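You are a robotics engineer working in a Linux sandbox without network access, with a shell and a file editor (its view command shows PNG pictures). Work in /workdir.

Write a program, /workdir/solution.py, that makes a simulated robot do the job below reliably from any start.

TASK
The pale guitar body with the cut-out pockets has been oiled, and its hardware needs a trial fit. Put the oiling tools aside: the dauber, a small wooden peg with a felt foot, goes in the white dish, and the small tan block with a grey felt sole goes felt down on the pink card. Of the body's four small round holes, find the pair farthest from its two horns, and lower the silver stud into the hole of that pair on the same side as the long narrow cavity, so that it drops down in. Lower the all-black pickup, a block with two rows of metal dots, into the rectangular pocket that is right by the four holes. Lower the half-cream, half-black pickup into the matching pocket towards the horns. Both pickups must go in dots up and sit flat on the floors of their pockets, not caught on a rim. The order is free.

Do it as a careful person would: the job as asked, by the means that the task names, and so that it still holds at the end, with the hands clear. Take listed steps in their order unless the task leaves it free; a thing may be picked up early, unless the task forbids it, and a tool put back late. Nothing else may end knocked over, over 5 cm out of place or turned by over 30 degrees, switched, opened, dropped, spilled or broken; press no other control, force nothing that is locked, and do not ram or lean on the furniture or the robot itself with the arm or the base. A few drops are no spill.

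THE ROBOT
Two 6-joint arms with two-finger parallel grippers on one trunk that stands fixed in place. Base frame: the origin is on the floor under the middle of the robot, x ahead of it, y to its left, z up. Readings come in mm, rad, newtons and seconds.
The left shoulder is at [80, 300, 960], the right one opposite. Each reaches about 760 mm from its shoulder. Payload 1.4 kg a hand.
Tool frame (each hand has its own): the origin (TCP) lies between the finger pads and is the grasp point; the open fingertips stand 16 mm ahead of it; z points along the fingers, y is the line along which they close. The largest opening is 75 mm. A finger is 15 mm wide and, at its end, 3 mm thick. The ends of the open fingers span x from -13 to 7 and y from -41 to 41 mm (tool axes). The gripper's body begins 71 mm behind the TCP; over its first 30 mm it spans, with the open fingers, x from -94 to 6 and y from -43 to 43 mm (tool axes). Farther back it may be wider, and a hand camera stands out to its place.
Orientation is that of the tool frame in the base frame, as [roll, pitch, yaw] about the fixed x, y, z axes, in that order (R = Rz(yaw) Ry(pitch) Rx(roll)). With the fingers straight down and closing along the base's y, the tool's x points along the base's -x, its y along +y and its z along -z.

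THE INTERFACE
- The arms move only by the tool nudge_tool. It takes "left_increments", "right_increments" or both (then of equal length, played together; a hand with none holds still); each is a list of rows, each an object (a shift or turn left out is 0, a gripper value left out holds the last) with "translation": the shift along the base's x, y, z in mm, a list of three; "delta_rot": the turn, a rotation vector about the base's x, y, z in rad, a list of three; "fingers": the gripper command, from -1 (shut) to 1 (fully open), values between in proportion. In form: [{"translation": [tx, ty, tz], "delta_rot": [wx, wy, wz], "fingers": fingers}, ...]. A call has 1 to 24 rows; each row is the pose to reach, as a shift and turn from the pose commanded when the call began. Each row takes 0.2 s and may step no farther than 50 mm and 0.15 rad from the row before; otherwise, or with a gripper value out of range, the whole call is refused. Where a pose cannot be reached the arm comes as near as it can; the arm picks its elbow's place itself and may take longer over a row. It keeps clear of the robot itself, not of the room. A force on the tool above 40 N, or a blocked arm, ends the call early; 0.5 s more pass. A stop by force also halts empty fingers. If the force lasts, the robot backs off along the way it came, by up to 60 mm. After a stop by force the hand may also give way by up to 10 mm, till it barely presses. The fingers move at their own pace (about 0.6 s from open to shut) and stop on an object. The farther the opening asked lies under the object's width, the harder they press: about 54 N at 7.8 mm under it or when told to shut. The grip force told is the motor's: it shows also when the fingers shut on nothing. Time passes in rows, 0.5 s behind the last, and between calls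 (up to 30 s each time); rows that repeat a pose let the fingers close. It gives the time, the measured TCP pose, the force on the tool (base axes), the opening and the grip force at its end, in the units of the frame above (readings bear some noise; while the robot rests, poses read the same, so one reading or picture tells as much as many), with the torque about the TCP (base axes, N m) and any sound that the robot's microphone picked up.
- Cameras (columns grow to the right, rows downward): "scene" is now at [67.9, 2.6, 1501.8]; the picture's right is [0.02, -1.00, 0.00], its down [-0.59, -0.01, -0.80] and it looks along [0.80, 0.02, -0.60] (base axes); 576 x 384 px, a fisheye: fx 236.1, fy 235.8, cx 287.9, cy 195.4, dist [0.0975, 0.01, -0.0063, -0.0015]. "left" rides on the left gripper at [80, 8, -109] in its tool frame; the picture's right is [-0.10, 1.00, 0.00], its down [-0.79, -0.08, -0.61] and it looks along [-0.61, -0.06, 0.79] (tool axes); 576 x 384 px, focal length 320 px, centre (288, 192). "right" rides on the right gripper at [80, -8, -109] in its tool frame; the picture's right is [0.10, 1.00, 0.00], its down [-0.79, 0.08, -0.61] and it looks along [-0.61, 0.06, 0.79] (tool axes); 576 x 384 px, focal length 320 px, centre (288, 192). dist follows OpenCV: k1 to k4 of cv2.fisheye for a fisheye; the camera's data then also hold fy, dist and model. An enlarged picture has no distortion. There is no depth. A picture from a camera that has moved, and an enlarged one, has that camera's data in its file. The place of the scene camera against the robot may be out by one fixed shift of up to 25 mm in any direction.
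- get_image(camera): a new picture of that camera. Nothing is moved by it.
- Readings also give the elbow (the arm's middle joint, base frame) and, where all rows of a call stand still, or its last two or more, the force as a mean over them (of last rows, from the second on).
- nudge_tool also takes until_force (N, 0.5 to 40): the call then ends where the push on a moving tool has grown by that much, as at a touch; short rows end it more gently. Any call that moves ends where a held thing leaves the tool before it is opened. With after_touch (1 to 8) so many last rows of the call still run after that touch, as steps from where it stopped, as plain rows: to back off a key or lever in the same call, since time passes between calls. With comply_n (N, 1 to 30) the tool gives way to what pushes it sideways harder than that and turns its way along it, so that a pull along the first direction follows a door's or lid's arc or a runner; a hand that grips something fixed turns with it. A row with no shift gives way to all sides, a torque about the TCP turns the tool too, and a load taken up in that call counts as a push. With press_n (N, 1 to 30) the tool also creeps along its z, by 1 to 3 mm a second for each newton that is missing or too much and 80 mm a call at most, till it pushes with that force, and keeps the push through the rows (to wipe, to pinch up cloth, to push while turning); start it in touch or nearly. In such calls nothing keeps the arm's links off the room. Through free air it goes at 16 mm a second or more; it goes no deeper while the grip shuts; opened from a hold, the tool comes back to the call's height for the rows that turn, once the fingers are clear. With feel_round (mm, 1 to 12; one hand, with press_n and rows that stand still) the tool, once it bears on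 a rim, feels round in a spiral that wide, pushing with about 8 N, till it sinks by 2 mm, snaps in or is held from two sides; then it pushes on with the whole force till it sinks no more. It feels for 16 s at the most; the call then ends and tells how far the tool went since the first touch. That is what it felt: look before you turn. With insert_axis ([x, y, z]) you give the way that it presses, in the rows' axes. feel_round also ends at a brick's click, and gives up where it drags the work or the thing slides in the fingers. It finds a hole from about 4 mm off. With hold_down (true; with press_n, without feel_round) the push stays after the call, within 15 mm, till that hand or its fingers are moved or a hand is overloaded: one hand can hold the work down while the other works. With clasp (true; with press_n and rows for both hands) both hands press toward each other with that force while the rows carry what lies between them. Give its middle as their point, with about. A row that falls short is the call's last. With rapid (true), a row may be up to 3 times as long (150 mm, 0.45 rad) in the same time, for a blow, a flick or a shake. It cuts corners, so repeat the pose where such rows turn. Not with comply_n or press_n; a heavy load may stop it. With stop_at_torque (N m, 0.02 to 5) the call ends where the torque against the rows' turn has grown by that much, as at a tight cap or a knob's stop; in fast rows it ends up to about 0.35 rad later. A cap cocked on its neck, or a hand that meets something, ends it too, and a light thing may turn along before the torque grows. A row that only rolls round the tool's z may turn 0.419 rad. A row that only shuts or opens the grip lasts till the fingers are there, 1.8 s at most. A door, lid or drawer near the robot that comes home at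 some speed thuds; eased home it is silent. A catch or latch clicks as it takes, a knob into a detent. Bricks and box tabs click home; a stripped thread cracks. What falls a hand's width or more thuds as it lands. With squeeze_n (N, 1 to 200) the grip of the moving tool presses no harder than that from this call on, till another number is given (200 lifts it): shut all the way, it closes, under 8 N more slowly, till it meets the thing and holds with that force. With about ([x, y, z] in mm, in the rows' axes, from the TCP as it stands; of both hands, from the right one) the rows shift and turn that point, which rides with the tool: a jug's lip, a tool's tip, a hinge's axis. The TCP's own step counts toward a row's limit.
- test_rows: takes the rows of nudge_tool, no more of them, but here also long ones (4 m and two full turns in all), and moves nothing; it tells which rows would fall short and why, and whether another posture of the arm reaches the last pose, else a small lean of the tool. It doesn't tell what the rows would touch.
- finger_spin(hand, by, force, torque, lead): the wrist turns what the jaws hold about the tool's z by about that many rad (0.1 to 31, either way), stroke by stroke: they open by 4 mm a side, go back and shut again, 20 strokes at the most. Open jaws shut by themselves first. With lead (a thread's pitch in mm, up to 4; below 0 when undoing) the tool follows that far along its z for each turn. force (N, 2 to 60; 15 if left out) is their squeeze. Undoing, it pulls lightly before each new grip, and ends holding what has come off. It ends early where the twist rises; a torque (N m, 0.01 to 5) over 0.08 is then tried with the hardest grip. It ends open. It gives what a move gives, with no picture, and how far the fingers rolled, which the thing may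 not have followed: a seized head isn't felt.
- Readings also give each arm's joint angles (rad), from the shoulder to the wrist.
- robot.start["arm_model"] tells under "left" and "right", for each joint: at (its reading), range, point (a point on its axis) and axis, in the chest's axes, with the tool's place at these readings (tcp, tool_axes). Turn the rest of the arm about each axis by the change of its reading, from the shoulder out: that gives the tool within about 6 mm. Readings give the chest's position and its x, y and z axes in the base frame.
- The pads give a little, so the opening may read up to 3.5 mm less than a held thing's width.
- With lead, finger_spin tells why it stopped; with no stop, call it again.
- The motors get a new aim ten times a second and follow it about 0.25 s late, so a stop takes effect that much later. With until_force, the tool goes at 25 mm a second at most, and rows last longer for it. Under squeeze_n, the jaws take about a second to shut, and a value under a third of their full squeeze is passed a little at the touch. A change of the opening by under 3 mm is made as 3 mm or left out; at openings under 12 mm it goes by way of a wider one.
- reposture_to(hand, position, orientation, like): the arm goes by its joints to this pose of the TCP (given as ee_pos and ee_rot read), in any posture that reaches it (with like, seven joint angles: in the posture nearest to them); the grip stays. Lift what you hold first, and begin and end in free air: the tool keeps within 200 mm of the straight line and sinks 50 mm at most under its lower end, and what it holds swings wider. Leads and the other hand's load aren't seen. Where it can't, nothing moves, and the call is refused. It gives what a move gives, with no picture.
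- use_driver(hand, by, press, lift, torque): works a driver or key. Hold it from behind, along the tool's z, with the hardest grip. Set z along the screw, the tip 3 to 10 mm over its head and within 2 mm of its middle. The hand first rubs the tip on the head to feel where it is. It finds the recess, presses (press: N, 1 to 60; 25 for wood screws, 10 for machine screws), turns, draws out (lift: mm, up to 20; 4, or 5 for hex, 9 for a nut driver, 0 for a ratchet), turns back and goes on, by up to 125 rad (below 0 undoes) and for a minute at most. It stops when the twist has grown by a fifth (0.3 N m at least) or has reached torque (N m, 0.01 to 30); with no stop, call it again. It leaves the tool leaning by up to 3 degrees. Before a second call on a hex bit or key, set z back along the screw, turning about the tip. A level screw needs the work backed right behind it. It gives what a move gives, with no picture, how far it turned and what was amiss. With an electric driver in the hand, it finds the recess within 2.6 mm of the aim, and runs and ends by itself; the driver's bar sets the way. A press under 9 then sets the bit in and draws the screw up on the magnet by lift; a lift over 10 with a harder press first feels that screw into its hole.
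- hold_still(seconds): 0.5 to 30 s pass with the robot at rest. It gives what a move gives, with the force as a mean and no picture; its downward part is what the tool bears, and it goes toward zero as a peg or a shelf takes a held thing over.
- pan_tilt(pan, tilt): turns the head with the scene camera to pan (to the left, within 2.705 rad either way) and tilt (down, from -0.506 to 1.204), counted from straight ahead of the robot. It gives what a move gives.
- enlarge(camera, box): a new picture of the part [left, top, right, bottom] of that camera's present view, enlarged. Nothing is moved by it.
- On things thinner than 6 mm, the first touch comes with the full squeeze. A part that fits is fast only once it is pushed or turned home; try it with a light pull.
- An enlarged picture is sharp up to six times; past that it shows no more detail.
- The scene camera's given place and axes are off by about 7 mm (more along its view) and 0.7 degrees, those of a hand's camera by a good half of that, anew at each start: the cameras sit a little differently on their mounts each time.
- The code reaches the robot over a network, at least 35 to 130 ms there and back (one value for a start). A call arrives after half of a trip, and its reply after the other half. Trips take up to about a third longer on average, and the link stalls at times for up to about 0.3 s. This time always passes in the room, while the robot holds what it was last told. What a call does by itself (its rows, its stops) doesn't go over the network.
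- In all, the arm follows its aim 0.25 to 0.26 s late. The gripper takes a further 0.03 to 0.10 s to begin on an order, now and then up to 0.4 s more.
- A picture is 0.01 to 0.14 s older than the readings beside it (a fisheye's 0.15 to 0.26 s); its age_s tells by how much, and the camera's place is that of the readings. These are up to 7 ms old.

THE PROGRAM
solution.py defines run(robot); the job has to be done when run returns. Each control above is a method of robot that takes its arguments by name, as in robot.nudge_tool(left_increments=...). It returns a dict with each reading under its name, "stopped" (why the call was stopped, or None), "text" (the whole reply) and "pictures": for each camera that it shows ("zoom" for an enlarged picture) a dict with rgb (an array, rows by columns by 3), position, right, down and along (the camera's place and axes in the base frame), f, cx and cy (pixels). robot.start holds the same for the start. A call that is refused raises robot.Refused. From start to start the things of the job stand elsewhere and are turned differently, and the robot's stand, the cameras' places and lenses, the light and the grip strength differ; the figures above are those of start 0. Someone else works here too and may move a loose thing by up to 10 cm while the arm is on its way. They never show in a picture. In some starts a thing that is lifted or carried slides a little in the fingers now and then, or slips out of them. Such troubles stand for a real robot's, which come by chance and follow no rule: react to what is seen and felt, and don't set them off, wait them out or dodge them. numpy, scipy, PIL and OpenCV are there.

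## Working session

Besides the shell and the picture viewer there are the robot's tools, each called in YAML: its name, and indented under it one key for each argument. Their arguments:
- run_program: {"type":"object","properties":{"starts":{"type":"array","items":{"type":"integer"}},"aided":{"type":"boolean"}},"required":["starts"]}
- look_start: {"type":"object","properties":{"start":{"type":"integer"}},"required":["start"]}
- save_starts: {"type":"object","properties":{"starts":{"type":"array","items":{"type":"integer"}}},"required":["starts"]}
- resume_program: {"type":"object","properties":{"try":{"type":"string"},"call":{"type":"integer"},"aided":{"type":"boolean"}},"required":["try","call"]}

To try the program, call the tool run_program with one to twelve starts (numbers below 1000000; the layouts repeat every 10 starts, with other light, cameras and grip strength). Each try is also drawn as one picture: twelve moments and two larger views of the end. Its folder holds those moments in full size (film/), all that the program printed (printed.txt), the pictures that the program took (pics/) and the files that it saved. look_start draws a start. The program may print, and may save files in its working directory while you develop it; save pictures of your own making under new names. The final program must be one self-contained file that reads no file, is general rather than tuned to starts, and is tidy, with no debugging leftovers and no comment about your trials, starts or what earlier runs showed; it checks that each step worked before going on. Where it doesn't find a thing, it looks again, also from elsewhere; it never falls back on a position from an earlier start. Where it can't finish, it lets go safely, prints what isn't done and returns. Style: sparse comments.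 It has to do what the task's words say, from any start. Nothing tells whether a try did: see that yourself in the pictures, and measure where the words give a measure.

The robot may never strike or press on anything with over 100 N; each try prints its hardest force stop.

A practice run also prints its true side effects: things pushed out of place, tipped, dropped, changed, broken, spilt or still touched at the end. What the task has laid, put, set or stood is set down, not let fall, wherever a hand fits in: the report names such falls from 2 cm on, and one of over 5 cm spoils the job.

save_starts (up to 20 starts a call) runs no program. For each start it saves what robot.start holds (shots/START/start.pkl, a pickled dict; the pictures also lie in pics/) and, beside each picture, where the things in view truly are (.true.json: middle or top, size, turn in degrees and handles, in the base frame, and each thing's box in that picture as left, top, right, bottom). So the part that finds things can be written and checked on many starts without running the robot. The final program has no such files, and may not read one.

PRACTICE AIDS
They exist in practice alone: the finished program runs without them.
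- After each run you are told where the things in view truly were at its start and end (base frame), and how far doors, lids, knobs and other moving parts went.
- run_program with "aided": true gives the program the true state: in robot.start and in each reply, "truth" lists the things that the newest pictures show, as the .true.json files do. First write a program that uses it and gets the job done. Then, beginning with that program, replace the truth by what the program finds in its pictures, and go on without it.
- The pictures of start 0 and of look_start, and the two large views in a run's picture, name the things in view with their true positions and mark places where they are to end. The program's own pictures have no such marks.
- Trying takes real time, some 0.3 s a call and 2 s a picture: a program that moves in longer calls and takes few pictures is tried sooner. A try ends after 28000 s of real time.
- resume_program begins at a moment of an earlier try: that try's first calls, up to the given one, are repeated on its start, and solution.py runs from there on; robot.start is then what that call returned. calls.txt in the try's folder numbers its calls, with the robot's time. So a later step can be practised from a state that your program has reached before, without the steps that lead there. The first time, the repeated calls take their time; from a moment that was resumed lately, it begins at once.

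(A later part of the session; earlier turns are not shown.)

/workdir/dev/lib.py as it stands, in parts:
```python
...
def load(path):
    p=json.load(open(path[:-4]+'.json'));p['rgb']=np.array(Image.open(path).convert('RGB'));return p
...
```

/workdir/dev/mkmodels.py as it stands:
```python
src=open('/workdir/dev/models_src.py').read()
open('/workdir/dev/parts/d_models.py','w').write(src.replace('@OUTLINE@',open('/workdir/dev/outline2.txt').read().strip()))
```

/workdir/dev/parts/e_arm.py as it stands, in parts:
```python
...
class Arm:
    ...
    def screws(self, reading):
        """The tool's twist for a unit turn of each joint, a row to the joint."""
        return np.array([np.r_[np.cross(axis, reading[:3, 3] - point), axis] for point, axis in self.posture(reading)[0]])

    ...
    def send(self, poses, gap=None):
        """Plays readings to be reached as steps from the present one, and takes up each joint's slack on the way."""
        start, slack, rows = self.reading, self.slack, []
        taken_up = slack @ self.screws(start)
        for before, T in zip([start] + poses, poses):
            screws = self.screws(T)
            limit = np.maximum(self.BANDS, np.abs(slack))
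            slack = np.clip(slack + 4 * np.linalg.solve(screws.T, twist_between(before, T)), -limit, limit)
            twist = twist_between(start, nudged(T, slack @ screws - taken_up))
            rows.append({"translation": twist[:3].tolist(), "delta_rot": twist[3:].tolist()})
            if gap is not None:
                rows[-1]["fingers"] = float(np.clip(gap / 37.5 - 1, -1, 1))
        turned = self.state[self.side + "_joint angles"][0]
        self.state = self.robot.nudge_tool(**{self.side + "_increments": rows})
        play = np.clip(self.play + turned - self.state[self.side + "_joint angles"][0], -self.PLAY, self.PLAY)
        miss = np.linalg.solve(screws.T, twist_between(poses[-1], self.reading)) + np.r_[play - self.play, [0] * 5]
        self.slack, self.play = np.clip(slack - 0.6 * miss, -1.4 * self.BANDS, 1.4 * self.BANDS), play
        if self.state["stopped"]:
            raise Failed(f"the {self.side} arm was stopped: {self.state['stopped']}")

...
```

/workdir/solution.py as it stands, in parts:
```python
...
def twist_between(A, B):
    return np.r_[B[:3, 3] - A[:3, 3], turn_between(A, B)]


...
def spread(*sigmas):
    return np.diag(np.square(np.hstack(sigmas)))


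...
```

```bash
cd /workdir/dev; cat > fr6.py <<'E'
from fr1 import *
import sys
np.set_printoptions(precision=1,suppress=True,linewidth=200)
for run in sys.argv[1:]:
    log,st,out=pickle.load(open(f'/workdir/runs/{run}/log.pkl','rb'))
    for side in ('left','right'):
        for r in (565,635,520,450):
            o=[d for d in out if d['side']==side and d['r']==r]
            print(run,side,r,'room %.2f'%o[5]['room'],*[np.sqrt(np.mean([d['c']**2 for d in o if d['slow']==s and (d['it']>0)==k],0)) for s in (0,1) for k in (0,1)])
for d in [d for d in out if d['side']=='right' and d['r']==565][:24]: print(d['slow'],d['it'],'s0',d['s0'][1:4]*1e3,'want',d['want'][1:4]*1e3,'miss',d['miss'][1:4]*1e3,d['c'])
E
python3 fr6.py 020_start23 020_start27
```

```text
020_start23 left 565 room 0.29 [0.3 0.7 4.2] [0.9 1.1 3.9] [1.3 1.4 2.8] [1.1 1.3 3. ]
020_start23 left 635 room 0.13 [1.  0.1 2.1] [1.6 1.1 7.8] [0.9 0.8 5.2] [0.8 1.1 7.9]
020_start23 left 520 room 0.29 [1.2 0.6 3.2] [1.  1.  3.8] [1.  1.8 2.2] [1.1 0.4 3.5]
020_start23 left 450 room 0.84 [1.1 0.7 2.2] [0.6 0.8 1.6] [1.3 2.  2.3] [1.  0.8 1.5]
020_start23 right 565 room 0.32 [2.1 1.1 4.3] [0.8 1.1 3.1] [0.5 2.2 0.9] [0.8 1.5 1.8]
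020_start23 right 635 room 0.16 [ 4.3  0.9 15.4] [1.1 1.3 5.3] [1.7 1.2 3.6] [0.6 1.2 3.5]
020_start23 right 520 room 0.21 [0.3 1.3 2. ] [0.9 1.5 4.1] [0.7 2.2 1.1] [0.6 1.4 1.8]
020_start23 right 450 room 0.85 [1.2 0.5 1.5] [0.4 0.7 1.7] [0.9 0.7 1.7] [0.8 0.9 1.5]
020_start27 left 565 room 0.23 [0.6 1.5 6.6] [0.6 1.1 2.9] [1.5 1.  0.7] [1.  1.1 2.1]
020_start27 left 635 room 0.15 [1.4 1.9 8.3] [ 1.6  1.1 15.2] [2.4 1.9 6.1] [0.7 1.1 3.7]
020_start27 left 520 room 0.24 [1.2 1.4 4.5] [0.9 1.2 3.7] [0.7 0.7 3.8] [0.6 1.  3.5]
020_start27 left 450 room 0.84 [0.8 1.4 1.8] [0.5 0.5 1.6] [0.8 2.5 0.6] [0.5 0.9 1.3]
020_start27 right 565 room 0.28 [1.3 1.6 1.9] [0.6 1.  1.6] [0.2 1.6 3.4] [0.8 1.4 1.4]
020_start27 right 635 room 0.18 [1.4 0.8 9.7] [ 2.7  0.8 19.9] [2.  1.9 9.6] [ 2.   1.8 11.3]
020_start27 right 520 room 0.23 [ 2.2  1.1 11.2] [2.6 0.9 5.8] [0.2 1.3 5.2] [0.6 0.9 2.7]
020_start27 right 450 room 0.83 [0.5 0.6 3.8] [0.8 1.  0.9] [0.8 1.3 1.2] [0.7 1.2 1.2]
0 0 s0 [4.8 0.5 3.4] want [-39.6  92.6 -62.9] miss [-12.4  21.3 -22.2] [ 1.4 -1.7  1.9]
0 1 s0 [-2.6 -5.8  7.3] want [ -5.8  26.5 -12. ] miss [-2.6 -0.4  1.3] [-0.4  0.9  1.4]
0 2 s0 [-8.5  7.3 -8.1] want [ -5.   25.8 -17.7] miss [  2.5 -12.2   8.7] [-0.1 -1.3  2. ]
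0 3 s0 [-11.5   9.8  -8.4] want [ -8.6  35.3 -25.2] miss [ 1.8 -8.6  5.4] [0.1 1.9 1.5]
0 4 s0 [-12.6   9.8  -8.4] want [ -7.8  31.6 -22.3] miss [ 1.5  3.9 -0.8] [-0.3 -0.8 -2.1]
0 5 s0 [-13.4   7.5  -7.9] want [ -6.1  16.  -13.2] miss [ 4.5 -3.3  0. ] [ 0.7 -0.4 -1.3]
1 0 s0 [-14.    9.4  -7.9] want [  47.9 -155.   105.4] miss [7.7 0.4 3.6] [-0.4  1.6 -4.8]
1 1 s0 [ 9.4 -9.7  5.8] want [-14.5  23.4 -18.6] miss [2.2 1.2 1.4] [-0.3 -0.1 -1.8]
1 2 s0 [-11.3   9.   -6.8] want [-12.9  30.9 -23.8] miss [-11.5  25.8 -14.5] [-0.9 -0.3 -1.2]
1 3 s0 [-4.4 -6.5  1.9] want [ 0.1  7.8 -8.8] miss [ 2.  -2.6  0.5] [ 0.3 -1.2 -0.2]
1 4 s0 [-5.5  8.6 -6.3] want [ -7.2  24.3 -17.2] miss [ 0.8 -7.3  2.6] [0.5 1.7 1.9]
1 5 s0 [-10.5   9.8  -7.9] want [ -7.3  31.4 -21. ] miss [-4.7 15.7 -7.1] [-1.  -2.1 -2.3]
0 0 s0 [-7.6  0.4 -3.6] want [  44.8 -152.3  105. ] miss [ 18.8 -37.9  25.6] [0.4 1.8 0.2]
0 1 s0 [-1.3  9.8 -8.4] want [-24.9  60.8 -41.6] miss [-0.7  9.4  0. ] [-1.3 -0.5 -3. ]
0 2 s0 [-9.6  4.2 -8.4] want [ -8.9  19.8 -19. ] miss [ 0.4  1.8 -2. ] [ 0.2  0.2 -0.6]
0 3 s0 [-10.2   5.9  -7.2] want [ -8.6  25.9 -19.1] miss [ 6.1 -5.   0.6] [ 0.9  0.1 -1.6]
0 4 s0 [-13.9   9.8  -7.5] want [-11.1  26.  -16.6] miss [-0.9  4.9 -3.3] [-0.  -0.4 -0.9]
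0 5 s0 [-13.4   6.9  -5.5] want [ -6.2  19.9 -14.6] miss [-4.8  8.3 -2.6] [-0.9  1.2 -0.1]
1 0 s0 [-10.5   2.   -4.4] want [  34.3 -124.1   88.9] miss [-0.4 11.7 -6.4] [-0.2 -1.5 -3.2]
1 1 s0 [10.8 -9.8  8.4] want [ -7.9  15.2 -11.4] miss [-3.5  7.3 -6.6] [ 0.2 -0.7  0.1]
1 2 s0 [-7.9  2.6 -2. ] want [ -5.9  22.5 -15.1] miss [-2.4 -3.9  1.8] [0.  1.8 2.5]
1 3 s0 [-8.6  9.3 -7.1] want [ -4.9  29.4 -20.5] miss [-10.4  22.7 -13.2] [-1.  -1.7 -1. ]
1 4 s0 [-3.7 -4.3  0.8] want [ 3.9  0.7 -3.1] miss [  8.8 -15.5   2.2] [2.2 1.7 0.6]
1 5 s0 [ 4.7  7.9 -7.3] want [-10.8  31.5 -16.8] miss [-5.  11.1 -7. ] [-0.4 -1.4 -0.5]
```

```bash
cd /workdir; python3 - <<'E'
p='dev/parts/e_arm.py';s=open(p).read()
s=s.replace('''        miss = np.linalg.solve(screws.T, twist_between(poses[-1], self.reading)) + np.r_[play - self.play, [0] * 5]
        self.slack, self.play = np.clip(slack - 0.6 * miss, -1.4 * self.BANDS, 1.4 * self.BANDS), play
''','''        miss = twist_between(poses[-1], self.reading) + (play - self.play) * screws[0]
        doubt = spread(0.5 * self.BANDS) @ screws
        slack = slack - 0.7 * doubt @ np.linalg.solve(screws.T @ doubt + spread([0.7] * 3, [0.002] * 3), miss)
        self.slack, self.play = np.clip(slack, -1.2 * self.BANDS, 1.2 * self.BANDS), play
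''')
open(p,'w').write(s)
E
cat dev/parts/*.py dev/exp6.py > solution.py
```

```text
(no output)
```

run_program:
  starts: [23,27]

```text
start 23: the program ran to its end; ended at 370 s after 306 calls; force stops 0; side effects: none; picture: runs/021_start23/film.png
truly, at the start (base frame, mm): bridge stud middle [600.0, -200.0, 918.0], turned -90.0 degrees; lower tailpiece hole top [572.0, 78.0, 916.0], turned -15.0 degrees; felt oil dauber middle [614.0, -113.0, 943.0], turned -90.0 degrees; white oil dish middle [636.0, -332.0, 918.0], turned 49.0 degrees; felt waxing block middle [580.0, 190.0, 958.0], turned -90.0 degrees; build card middle [488.0, 367.0, 901.0], turned -72.0 degrees; bridge pickup pocket top [613.0, -5.0, 924.0], turned -90.0 degrees; cream striped pickup middle [510.0, -220.0, 910.0], turned -90.0 degrees; neck pickup pocket top [614.0, -103.0, 924.0], turned -90.0 degrees; hardware drawer middle [650.0, -360.0, 740.0], slid to 0.0 (shut 0.0, open 360.0); tool drawer middle [650.0, 420.0, 740.0], slid to 0.0 (shut 0.0, open 360.0); guitar body middle [619.0, -6.0, 921.0], turned -90.0 degrees; drilled stud holder middle [755.0, -350.0, 911.0], turned -108.0 degrees; clamp drawer middle [650.0, 30.0, 740.0], slid to 0.0 (shut 0.0, open 360.0)
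truly, at the end (base frame, mm): bridge stud middle [600.0, -200.0, 918.0], turned -90.0 degrees; lower tailpiece hole top [572.0, 78.0, 916.0], turned -15.0 degrees; felt oil dauber middle [614.0, -113.0, 943.0], turned -90.0 degrees; white oil dish middle [636.0, -332.0, 918.0], turned 49.0 degrees; felt waxing block middle [580.0, 190.0, 958.0], turned -90.0 degrees; build card middle [488.0, 367.0, 901.0], turned -72.0 degrees; black pickup middle [597.0, 404.0, 910.0], turned 96.0 degrees; bridge pickup pocket top [613.0, -5.0, 924.0], turned -90.0 degrees; cream striped pickup middle [510.0, -220.0, 910.0], turned -90.0 degrees; neck pickup pocket top [614.0, -103.0, 924.0], turned -90.0 degrees
truly, parts that move: hardware drawer slides from 0 (shut) to 360 (open) mm: 0 at the start, 0 to 0 on the way, 0 at the end; tool drawer slides from 0 (shut) to 360 (open) mm: 0 at the start, 0 to 0 on the way, 0 at the end; clamp drawer slides from 0 (shut) to 360 (open) mm: 0 at the start, 0 to 0 on the way, 0 at the end

start 27: the program ran to its end; ended at 362 s after 306 calls; force stops 0; side effects: none; picture: runs/021_start27/film.png
truly, at the start (base frame, mm): bridge stud middle [550.0, -250.0, 918.0], turned -90.0 degrees; lower tailpiece hole top [522.0, 28.0, 916.0], turned -15.0 degrees; felt oil dauber middle [564.0, -163.0, 943.0], turned -90.0 degrees; white oil dish middle [497.0, -395.0, 918.0], turned -118.0 degrees; felt waxing block middle [530.0, 140.0, 958.0], turned -90.0 degrees; build card middle [482.0, 449.0, 901.0], turned 67.0 degrees; black pickup middle [612.0, 243.0, 910.0], turned 103.0 degrees; bridge pickup pocket top [563.0, -55.0, 924.0], turned -90.0 degrees; cream striped pickup middle [460.0, -270.0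, 910.0], turned -90.0 degrees; neck pickup pocket top [564.0, -153.0, 924.0], turned -90.0 degrees; tool drawer middle [600.0, 370.0, 740.0], slid to 0.0 (shut 0.0, open 360.0); hardware drawer middle [600.0, -410.0, 740.0], slid to 0.0 (shut 0.0, open 360.0); guitar body middle [569.0, -56.0, 921.0], turned -90.0 degrees; drilled stud holder middle [705.0, -400.0, 911.0], turned -108.0 degrees; clamp drawer middle [600.0, -20.0, 740.0], slid to 0.0 (shut 0.0, open 360.0)
truly, at the end (base frame, mm): bridge stud middle [550.0, -250.0, 918.0], turned -90.0 degrees; lower tailpiece hole top [522.0, 28.0, 916.0], turned -15.0 degrees; felt oil dauber middle [564.0, -163.0, 943.0], turned -90.0 degrees; white oil dish middle [497.0, -395.0, 918.0], turned -118.0 degrees; felt waxing block middle [530.0, 140.0, 958.0], turned -90.0 degrees; build card middle [482.0, 449.0, 901.0], turned 67.0 degrees; black pickup middle [612.0, 243.0, 910.0], turned 103.0 degrees; bridge pickup pocket top [563.0, -55.0, 924.0], turned -90.0 degrees; cream striped pickup middle [460.0, -270.0, 910.0], turned -90.0 degrees; neck pickup pocket top [564.0, -153.0, 924.0], turned -90.0 degrees
truly, parts that move: tool drawer slides from 0 (shut) to 360 (open) mm: 0 at the start, 0 to 0 on the way, 0 at the end; hardware drawer slides from 0 (shut) to 360 (open) mm: 0 at the start, 0 to 0 on the way, 0 at the end; clamp drawer slides from 0 (shut) to 360 (open) mm: 0 at the start, 0 to 0 on the way, 0 at the end
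```

```bash
cd /workdir/dev; sed -i "s/d\['r'\]==565\]\[:24\]/d['r']==635][:24]/" fr6.py; python3 fr6.py 021_start23 021_start27
```

```text
021_start23 left 565 room 0.29 [0.7 0.7 6.9] [0.9 1.2 3.6] [1.1 1.  4.3] [1.  1.1 2.2]
021_start23 left 635 room 0.16 [ 1.3  1.  11.7] [ 1.6  0.9 10.9] [1.4 0.9 6.8] [1.3 0.9 8.8]
021_start23 left 520 room 0.28 [1.9 0.5 5.6] [1.1 0.9 2.8] [0.8 1.1 2.9] [0.6 0.9 2.9]
021_start23 left 450 room 0.84 [1.4 0.5 2.2] [0.7 0.9 1. ] [1.1 1.5 1.2] [0.7 0.8 1.3]
021_start23 right 565 room 0.32 [0.6 0.2 5.5] [0.6 1.  4.2] [0.5 1.2 4.1] [0.7 1.8 1.7]
021_start23 right 635 room 0.16 [1.7 1.2 7.9] [0.9 0.9 8.5] [1.  0.8 6. ] [0.8 0.9 6.6]
021_start23 right 520 room 0.21 [1.8 1.4 6.9] [0.6 1.  5.2] [0.9 1.4 2.3] [0.6 1.3 2.2]
021_start23 right 450 room 0.85 [1.8 0.5 1.9] [0.5 0.9 1.1] [0.9 0.6 0.4] [0.7 1.1 1.2]
021_start27 left 565 room 0.23 [0.7 1.1 6.5] [0.5 0.9 3.9] [1.1 0.7 1.2] [0.7 1.3 2.3]
021_start27 left 635 room 0.17 [ 1.6  0.8 13. ] [1.1 1.  7.8] [ 1.6  1.9 11. ] [0.7 1.5 4.1]
021_start27 left 520 room 0.24 [0.6 1.4 6. ] [0.6 1.2 2.9] [0.6 1.4 2.1] [0.5 1.5 1.2]
021_start27 left 450 room 0.84 [0.9 1.  2. ] [0.6 0.7 1.7] [0.6 2.4 0.6] [0.6 1.2 1.6]
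021_start27 right 565 room 0.28 [0.5 1.6 2.2] [1.2 1.3 5.7] [0.8 1.9 2. ] [0.7 1.7 2. ]
021_start27 right 635 room 0.18 [2.3 1.4 9.6] [ 1.7  1.6 12.3] [ 2.4  1.9 11.9] [ 1.7  1.4 14.2]
021_start27 right 520 room 0.24 [2.7 0.8 6.7] [1.8 0.5 5.8] [0.7 1.2 4.4] [0.8 1.2 2.7]
021_start27 right 450 room 0.83 [0.4 0.6 4.8] [1.  0.8 1.2] [1.3 1.4 1.1] [0.5 0.9 0.9]
0 0 s0 [ 9.9 -8.4 -5.2] want [-41.  105.8 -90.8] miss [  61.5 -109.6   56.2] [ 3.7 -0.6 -3.1]
0 1 s0 [-12.    8.4  -4.4] want [-61.5 124.3 -74.4] miss [-34.3  23.9 -46.9] [ 4.3  0.4 19.1]
0 2 s0 [0.5 8.4 5.5] want [ -3.1  67.4 -20.7] miss [-37.3  41.2 -45.5] [ 1.7 -1.2 13.6]
0 3 s0 [0.1 8.4 1.4] want [25.9 -7.9 23.9] miss [ 21.2 -25.3  28.1] [-1.1  0.6 -7.3]
0 4 s0 [ 4.7 -8.4  1.4] want [-7.8  4.  -7.1] miss [ -6.3  29.8 -10.7] [-1.8  0.4 -6.5]
0 5 s0 [-12.    4.3  -7.2] want [-3.3  0.1 -9.2] miss [ 0.4 10.7 -5.7] [-0.2 -1.2 -3.7]
1 0 s0 [-12.    3.5  -7.2] want [ 202.7 -471.9  262.4] miss [ 37.5 -58.4  52.8] [-2.5 -1.2 -8.6]
1 1 s0 [ 7.2 -8.4 -0.2] want [-33.2  59.4 -53.1] miss [ -4.6 -51.2   5.7] [ 3.1  1.1 22.1]
1 2 s0 [6.5 8.4 1.4] want [-25.5 129.4 -69.1] miss [-0.5 36.1 -5.4] [ -2.7  -1.5 -13.4]
1 3 s0 [-12.    1.9  -7.2] want [ 16.  -62.4  29.1] miss [-15.9  38.3 -24.1] [-0.3  1.8 -1.6]
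1 4 s0 [ 8.6 -7.1  7.2] want [ -3.9  14.5 -12.7] miss [ 13.6 -44.9  25.3] [ 0.9 -0.3  5.6]
1 5 s0 [-3.2  8.4 -6.2] want [-20.9  71.6 -46.4] miss [-34.8  65.1 -29.7] [-3.5 -1.3 -0.1]
0 0 s0 [-7.   5.6 -7.2] want [ 7.3e+16 -1.5e+17  7.6e+16] miss [-6.0e+15  1.2e+16 -6.3e+15] [ -1.2   2.3 -12.3]
0 1 s0 [ 0.2 -8.4  4.2] want [ 6.0e+15 -1.2e+16  6.2e+15] miss [-5.3e+15  1.1e+16 -5.6e+15] [-1.2  1.9 -6.9]
0 2 s0 [ 4.8 -8.4  4.2] want [-14.   20.6 -20.7] miss [  9.7 -15.4  15.8] [-1.1 -1.6 -2.5]
0 3 s0 [-11.1   6.3  -7.2] want [-30.4  68.8 -49.2] miss [-38.8  26.9 -31.3] [ 1.3  4.5 18.4]
0 4 s0 [ 3.6  8.4 -1.7] want [ -0.9  68.6 -35.4] miss [-36.4  25.8 -26.8] [ 0.4 -0.6 16.5]
0 5 s0 [12.   8.4 -2. ] want [23.  12.5  0.8] miss [ 51.6 -23.9  41. ] [ -2.4  -1.7 -29. ]
1 0 s0 [-11.   -3.2  -7.2] want [-4.3e+16  8.8e+16 -4.5e+16] miss [ 3.8e+15 -7.7e+15  4.0e+15] [ -2.3   2.4 -15.1]
1 1 s0 [-12.    0.3  -7.2] want [-55.6  82.5 -64.9] miss [ 26.  -40.2  25.2] [ 0.4 -1.7 -4.2]
1 2 s0 [-12.    5.6  -7.2] want [-47.   95.7 -65.2] miss [-99.6  85.2 -77.2] [ 0.3  0.1 39.7]
1 3 s0 [12.   8.4  2.6] want [ 36.2  60.9 -27.2] miss [32.5 -3.1 10.6] [  0.1   1.6 -20.5]
1 4 s0 [-6.1  2.4 -7.2] want [ 10.9 -80.8  51.9] miss [ 31.5 -53.4  29.9] [ 1.9 -1.4 -2.7]
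1 5 s0 [ 6.1 -6.7  7.2] want [-38.9  80.5 -51.7] miss [-10.3  21.   -9.6] [-1.1  1.6 -0.6]
```

```bash
cd /workdir; ls; ls dev dev/parts; wc -l dev/parts/*.py; cat dev/build.sh; cat dev/parts/a_geom.py dev/parts/c_vision.py
```

```text
dev
m.png
m0.png
m1.png
m2.png
pics
runs
shots
solution.py
start0
dev:
__pycache__
ba0.pkl
ba1.pkl
ba2.pkl
ba_guitar.py
ba_guitar2.py
build.sh
cams.pkl
ex.py
exp1.py
exp2.py
exp3.py
exp4.py
exp5.py
exp6.py
eyes.pkl
finger_ba.py
fr1.py
fr2.py
fr3.py
fr4.pkl
fr4.py
fr5.py
fr6.py
kin0.py
last_solution.py
lib.py
mkmodels.py
models_src.py
mont.py
norm_guitar.py
outline.txt
outline2.txt
parts
plot.py
t1.py
t2.py
t3.py
t4.py
t5.py
t6.py
tracer.py
truth.pkl
vis0.py

dev/parts:
a_geom.py
c_vision.py
d_models.py
e_arm.py
f_world.py
g_job.py
  124 dev/parts/a_geom.py
  185 dev/parts/c_vision.py
  121 dev/parts/d_models.py
  199 dev/parts/e_arm.py
  271 dev/parts/f_world.py
  239 dev/parts/g_job.py
 1139 total
#!/bin/bash
cd /workdir/dev; python3 mkmodels.py
if [ "$1" = final ]; then cat parts/*.py > ../solution.py; else cat parts/*.py tracer.py > ../solution.py; fi
python3 -m pyflakes ../solution.py 2>/dev/null; python3 -c "import ast;ast.parse(open('../solution.py').read())"
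"""Trial fit of guitar hardware: clears away the oiling tools, then seats a stud and two pickups."""
import itertools
from collections import namedtuple

import cv2
import numpy as np
from scipy.linalg import block_diag
from scipy.spatial.transform import Rotation

UP = np.array([0.0, 0.0, 1.0])
DEG = np.pi / 180


class Failed(Exception):
    pass


# ---------------------------------------------------------------- geometry (mm, rad, 4 x 4 poses)

def pose(at=(0, 0, 0), rot=None):
    T = np.eye(4)
    T[:3, 3] = at
    if rot is not None:
        T[:3, :3] = turn(rot) if np.ndim(rot) == 1 else rot
    return T


def turn(vector):
    return cv2.Rodrigues(np.asarray(vector, float))[0]


def turn_between(A, B):
    return Rotation.from_matrix(B[:3, :3] @ A[:3, :3].T).as_rotvec()


def inv(T):
    return pose(-T[:3, :3].T @ T[:3, 3], T[:3, :3].T)


def apply(T, points):
    return np.asarray(points) @ T[:3, :3].T + T[:3, 3]


def nudged(T, twist):
    """T shifted by twist[:3] and turned about its own origin by twist[3:], both in the outer axes."""
    return pose(T[:3, 3] + twist[:3], turn(twist[3:]) @ T[:3, :3])


def twist_between(A, B):
    return np.r_[B[:3, 3] - A[:3, 3], turn_between(A, B)]


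def raised(T, height):
    return pose(T[:3, 3] + height * UP, T[:3, :3])


def unit(v):
    return v / np.maximum(np.linalg.norm(v, axis=-1, keepdims=True), 1e-9)


def wrap(angle):
    return (angle + np.pi) % (2 * np.pi) - np.pi


def bearing(v):
    return np.arctan2(v[1], v[0])


def lean_of(T):
    return np.arccos(np.clip(T[2, 2], -1, 1))


def spread(*sigmas):
    return np.diag(np.square(np.hstack(sigmas)))


def hand_axes(heading, tilt):
    """Tool axes with a level closing line and the fingers tilted from straight down towards the heading."""
    z = np.array([np.sin(tilt) * np.cos(heading), np.sin(tilt) * np.sin(heading), -np.cos(tilt)])
    y = np.array([-np.sin(heading), np.cos(heading), 0.0])
    return np.c_[np.cross(y, z), y, z]


def ring(radius, z, centre=(0, 0), count=24):
    a = np.arange(count) * 2 * np.pi / count
    return np.c_[centre[0] + radius * np.cos(a), centre[1] + radius * np.sin(a), np.full(count, z)]


def lathe(*profile):
    return np.vstack([ring(radius, z) for radius, z in profile])


def rounded(length, width, radius, z, y=0.0):
    a = np.linspace(0, np.pi / 2, 5)
    corner = np.c_[length / 2 - radius * (1 - np.cos(a)), width / 2 - radius * (1 - np.sin(a))]
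    half = np.vstack([corner, corner[::-1] * [-1, 1]])
    return np.c_[np.vstack([half, -half]) + [0, y], np.full(20, z)]


def slab(length, width, radius, low, high, y=0.0):
    return np.vstack([rounded(length, width, radius, z, y) for z in (low, high)])


def box(xs, ys, zs):
    return np.array(list(itertools.product(xs, ys, zs)), float)


def along(line, step):
    """Evenly spaced points of a polyline, with its direction at each."""
    run = np.r_[0, np.cumsum(np.linalg.norm(np.diff(line, axis=0), axis=1))]
    count = max(int(run[-1] / step), 1)
    s = (np.arange(count) + 0.5) * run[-1] / count
    i = np.clip(np.searchsorted(run, s) - 1, 0, len(line) - 2)
    direction = unit(line[i + 1] - line[i])
    return line[i] + direction * (s - run[i])[:, None], direction


def closed(line):
    return np.vstack([line, line[:1]])


def widened(image, radius):
    size = 2 * int(round(radius)) + 1
    return cv2.dilate(image, cv2.getStructuringElement(cv2.MORPH_ELLIPSE, (size, size)))


# ---------------------------------------------------------------- pictures and edge fitting

class View:
    """One pinhole picture, prepared for edge search."""

    def __init__(self, picture):
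        self.rgb = np.ascontiguousarray(picture["rgb"], np.uint8)
        self.f = float(picture["f"])
        self.centre = np.array([picture["cx"], picture["cy"]]) - 0.5
        self.size = np.array(self.rgb.shape[1::-1])
        u, _, v = np.linalg.svd(np.array([picture["right"], picture["down"], picture["along"]]).T)
        self.told = pose(picture["position"], u @ v)
        lab = cv2.cvtColor(self.rgb.astype(np.float32) / 255, cv2.COLOR_RGB2Lab)
        self.lab = np.dstack([cv2.GaussianBlur(lab[..., 0], (0, 0), 0.8), cv2.GaussianBlur(lab[..., 1:], (0, 0), 1.3)])
        self.hidden = np.zeros(self.rgb.shape[:2], np.uint8)

    def pixels(self, points):
        return self.centre + self.f * points[..., :2] / np.maximum(points[..., 2:], 5.0)

    def rays(self, pixels):
        pixels = np.atleast_2d(pixels)
        return np.c_[(pixels - self.centre) / self.f, np.ones(len(pixels))]

    def inside(self, pixels, margin=4):
        return ((pixels >= margin) & (pixels < self.size - 1 - margin)).all(-1)

    def sample(self, image, pixels):
        pixels = pixels.astype(np.float32)
        return cv2.remap(image, pixels[..., 0], pixels[..., 1], cv2.INTER_LINEAR, borderMode=cv2.BORDER_REPLICATE)

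    def cover(self, solids, margin=3):
        """Mask of convex solids given in the camera's frame."""
        mask = np.zeros(self.rgb.shape[:2], np.uint8)
        for solid in solids:
            solid = solid[solid[:, 2] > 10]
            if len(solid) > 2:
                corners = np.clip(self.pixels(solid), -9999, 9999).round().astype(np.int32)
                cv2.fillConvexPoly(mask, cv2.convexHull(corners), 1)
        return cv2.dilate(mask, np.ones((2 * margin + 1,) * 2, np.uint8))


class Edges:
    """Edge points of a model in one view; the outside lies to the left of each direction in the picture.

    A point's shade is the Lab change expected on the way out, or zero where any change will do.
    """

    def __init__(self, view, T, points, directions, shades, hidden=None):
        seen = apply(T, points)
        pixels = view.pixels(seen)
        keep = view.inside(pixels) & (seen[:, 2] > 20)
        at = pixels[keep].round().astype(int)
        free = view.hidden[at[:, 1], at[:, 0]] == 0
        keep[keep] = free if hidden is None else free & (hidden[at[:, 1], at[:, 0]] == 0)
        self.view, self.points, self.shades, self.pixels = view, points[keep], shades[keep], pixels[keep]
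        ahead = unit(view.pixels(apply(T, self.points + 0.05 * directions[keep])) - self.pixels)
        self.normals = np.c_[ahead[:, 1], -ahead[:, 0]]

    def motions(self, T):
        """How each point's pixel moves with a twist of the model in the camera's axes."""
        seen = apply(T, self.points)
        shift = np.zeros((len(seen), 2, 3))
        shift[:, 0, 0] = shift[:, 1, 1] = 1
        shift[:, :, 2] = -seen[:, :2] / seen[:, 2:]
        shift *= self.view.f / seen[:, 2, None, None]
        return np.dstack([shift, np.cross((seen - T[:3, 3])[:, None], shift)])

    def strength(self, change):
        expected = np.einsum("n...c,nc->n...", change, self.shades)
        free = ~self.shades.any(1)
        expected[free] = np.linalg.norm(change[free] * [1, 1.5, 1.5], axis=-1)
        return expected

    def search(self, reach):
        """Distance along each normal to the likeliest edge, and that edge's contrast."""
        steps = np.arange(-reach - 1, reach + 1.01, 0.5)
        line = self.pixels[:, None] + self.normals[:, None] * steps[:, None]
        side = self.normals[:, None, ::-1] * [1, -1]
        profile = sum(self.view.sample(self.view.lab, line + k * side) for k in (-1.2, 0, 1.2)) / 3
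        slope, steps = self.strength(profile[:, 2:] - profile[:, :-2]), steps[2:-2]
        before, here, after = slope[:, :-2], slope[:, 1:-1], slope[:, 2:]
        merit = np.where((here > before) & (here >= after), np.clip(here, 0, 10), 0)
        merit = merit * np.exp(-0.5 * (steps / reach) ** 2)
        best = np.arange(len(merit)), merit.argmax(1)
        a, b, c = before[best], here[best], after[best]
        offset = np.clip(0.25 * (a - c) / np.minimum(a - 2 * b + c, -1e-6), -0.5, 0.5)
        return steps[best[1]] + offset, np.where(merit[best] > 0, b, 0)

    def best_shift(self, reach, step):
        """The picture shift that lays these edges best on the picture's own."""
        if len(self.points) < 8:
            return np.zeros(2)
        smooth = cv2.GaussianBlur(self.view.lab, (0, 0), 0.6 * step)
        grid = np.arange(-(reach // step), reach // step + 1) * step
        shifts = np.array(list(itertools.product(grid, grid)), float)
        spots = self.pixels[:, None] + shifts
        across = 0.5 * step * self.normals[:, None]
        change = self.view.sample(smooth, spots + across) - self.view.sample(smooth, spots - across)
        across = across[..., ::-1] * [1, -1]
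        lengthwise = self.view.sample(smooth, spots + across) - self.view.sample(smooth, spots - across)
        slope = self.strength(change)
        merit = slope / (np.abs(slope) + 2 * np.linalg.norm(lengthwise, axis=-1) + 1.5)
        merit = (merit * self.view.inside(spots) * (self.view.sample(self.view.hidden, spots) == 0)).mean(0)
        return shifts[merit.argmax()]


Fit = namedtuple("Fit", "x cov share hits")


def fit(views, model, place, prior, reaches, shift=None, start=None):
    """Finds the parameters x, with the prior N(0, prior), that lay a model's edges on pictures of one camera.

    place(x) is the model's pose in the camera's frame; shift = (reach, step) first slides it over the first picture.
    """
    x = np.zeros(len(prior)) if start is None else np.array(start, float)
    known = np.linalg.inv(prior)
    T = place(x)
    twists = np.array([twist_between(T, place(x + d)) / d.sum() for d in np.diag(1e-3 * np.sqrt(np.diag(prior)))]).T
    if shift:
        edges = model(views[0], T)
        goal = edges.pixels + edges.best_shift(*shift)
        for _ in range(3 if len(goal) else 0):
            T = place(x)
            J = edges.motions(T).reshape(-1, 6) @ twists
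            miss = (goal - views[0].pixels(apply(T, edges.points))).ravel()
            weight = 2.0 / len(goal)
            x = x + np.linalg.solve(known + weight * J.T @ J, weight * J.T @ miss - known @ x)
    for least in reaches:
        T = place(x)
        A, b, hits, count = known.copy(), -known @ x, 0, 0
        for view in views:
            edges = model(view, T)
            if len(edges.points) < 3:
                continue
            scale = view.f / apply(T, edges.points)[:, 2]
            reach = max(least, round(0.7 * np.median(scale)))
            miss, contrast = edges.search(reach)
            J = np.einsum("nij,ni->nj", edges.motions(T), edges.normals) @ twists
            trust = (contrast > 0.8) * np.minimum(contrast / 4, 1) / (1 + (3 * miss / reach) ** 2) ** 2
            # Neighbouring points share their errors, so many of them count no more than a few dozen.
            weight = trust / (0.15 * reach ** 2) * min(1, 60 / len(miss))
            A += J.T @ (J * weight[:, None])
            b += J.T @ (weight * miss)
            hits += int(((contrast > 1.2) & (np.abs(miss) < np.maximum(1.3, 0.5 * scale))).sum())
            count += len(miss)
        x = x + np.linalg.solve(A, b)
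    return Fit(x, np.linalg.inv(A), hits / max(count, 1), hits)


class Shape:
    """A thing as convex solids, each with the shade of its outline, and marks that show from above."""

    def __init__(self, solids, marks=()):
        self.solids = [solid for solid, _ in solids]
        self.shades = [shade for _, shade in solids]
        self.marks = marks
        self.points = np.vstack(self.solids)

    def outline(self, view, T):
        hulls = []
        for solid in self.solids:
            pixels = view.pixels(apply(T, solid)).astype(np.float32)
            order = cv2.convexHull(pixels, clockwise=False, returnPoints=False)[:, 0]
            hulls.append((solid[order], pixels[order]))
        spacing = max(0.5, 3.0 * T[2, 3] / view.f)
        found = []
        for k, ((corners, _), shade) in enumerate(zip(hulls, self.shades)):
            if shade is None:
                continue
            points, directions = along(closed(corners), spacing)
            pixels = view.pixels(apply(T, points))
            keep = np.ones(len(points), bool)
            for _, other in hulls[:k] + hulls[k + 1:]:
                sides = unit(np.roll(other, -1, 0) - other)
                offset = pixels[:, None] - other
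                keep &= (sides[:, 0] * offset[..., 1] - sides[:, 1] * offset[..., 0]).min(1) < 0.3
            found.append((points[keep], directions[keep], np.tile(shade, (keep.sum(), 1))))
        eye = inv(T)[:3, 3]
        for line, shade in self.marks:
            if unit(eye - line[0])[2] > 0.25:
                points, directions = along(closed(line[::-1]), spacing)
                found.append((points, directions, np.tile(shade, (len(points), 1))))
        return [np.vstack(column).astype(float) for column in zip(*found)]
```

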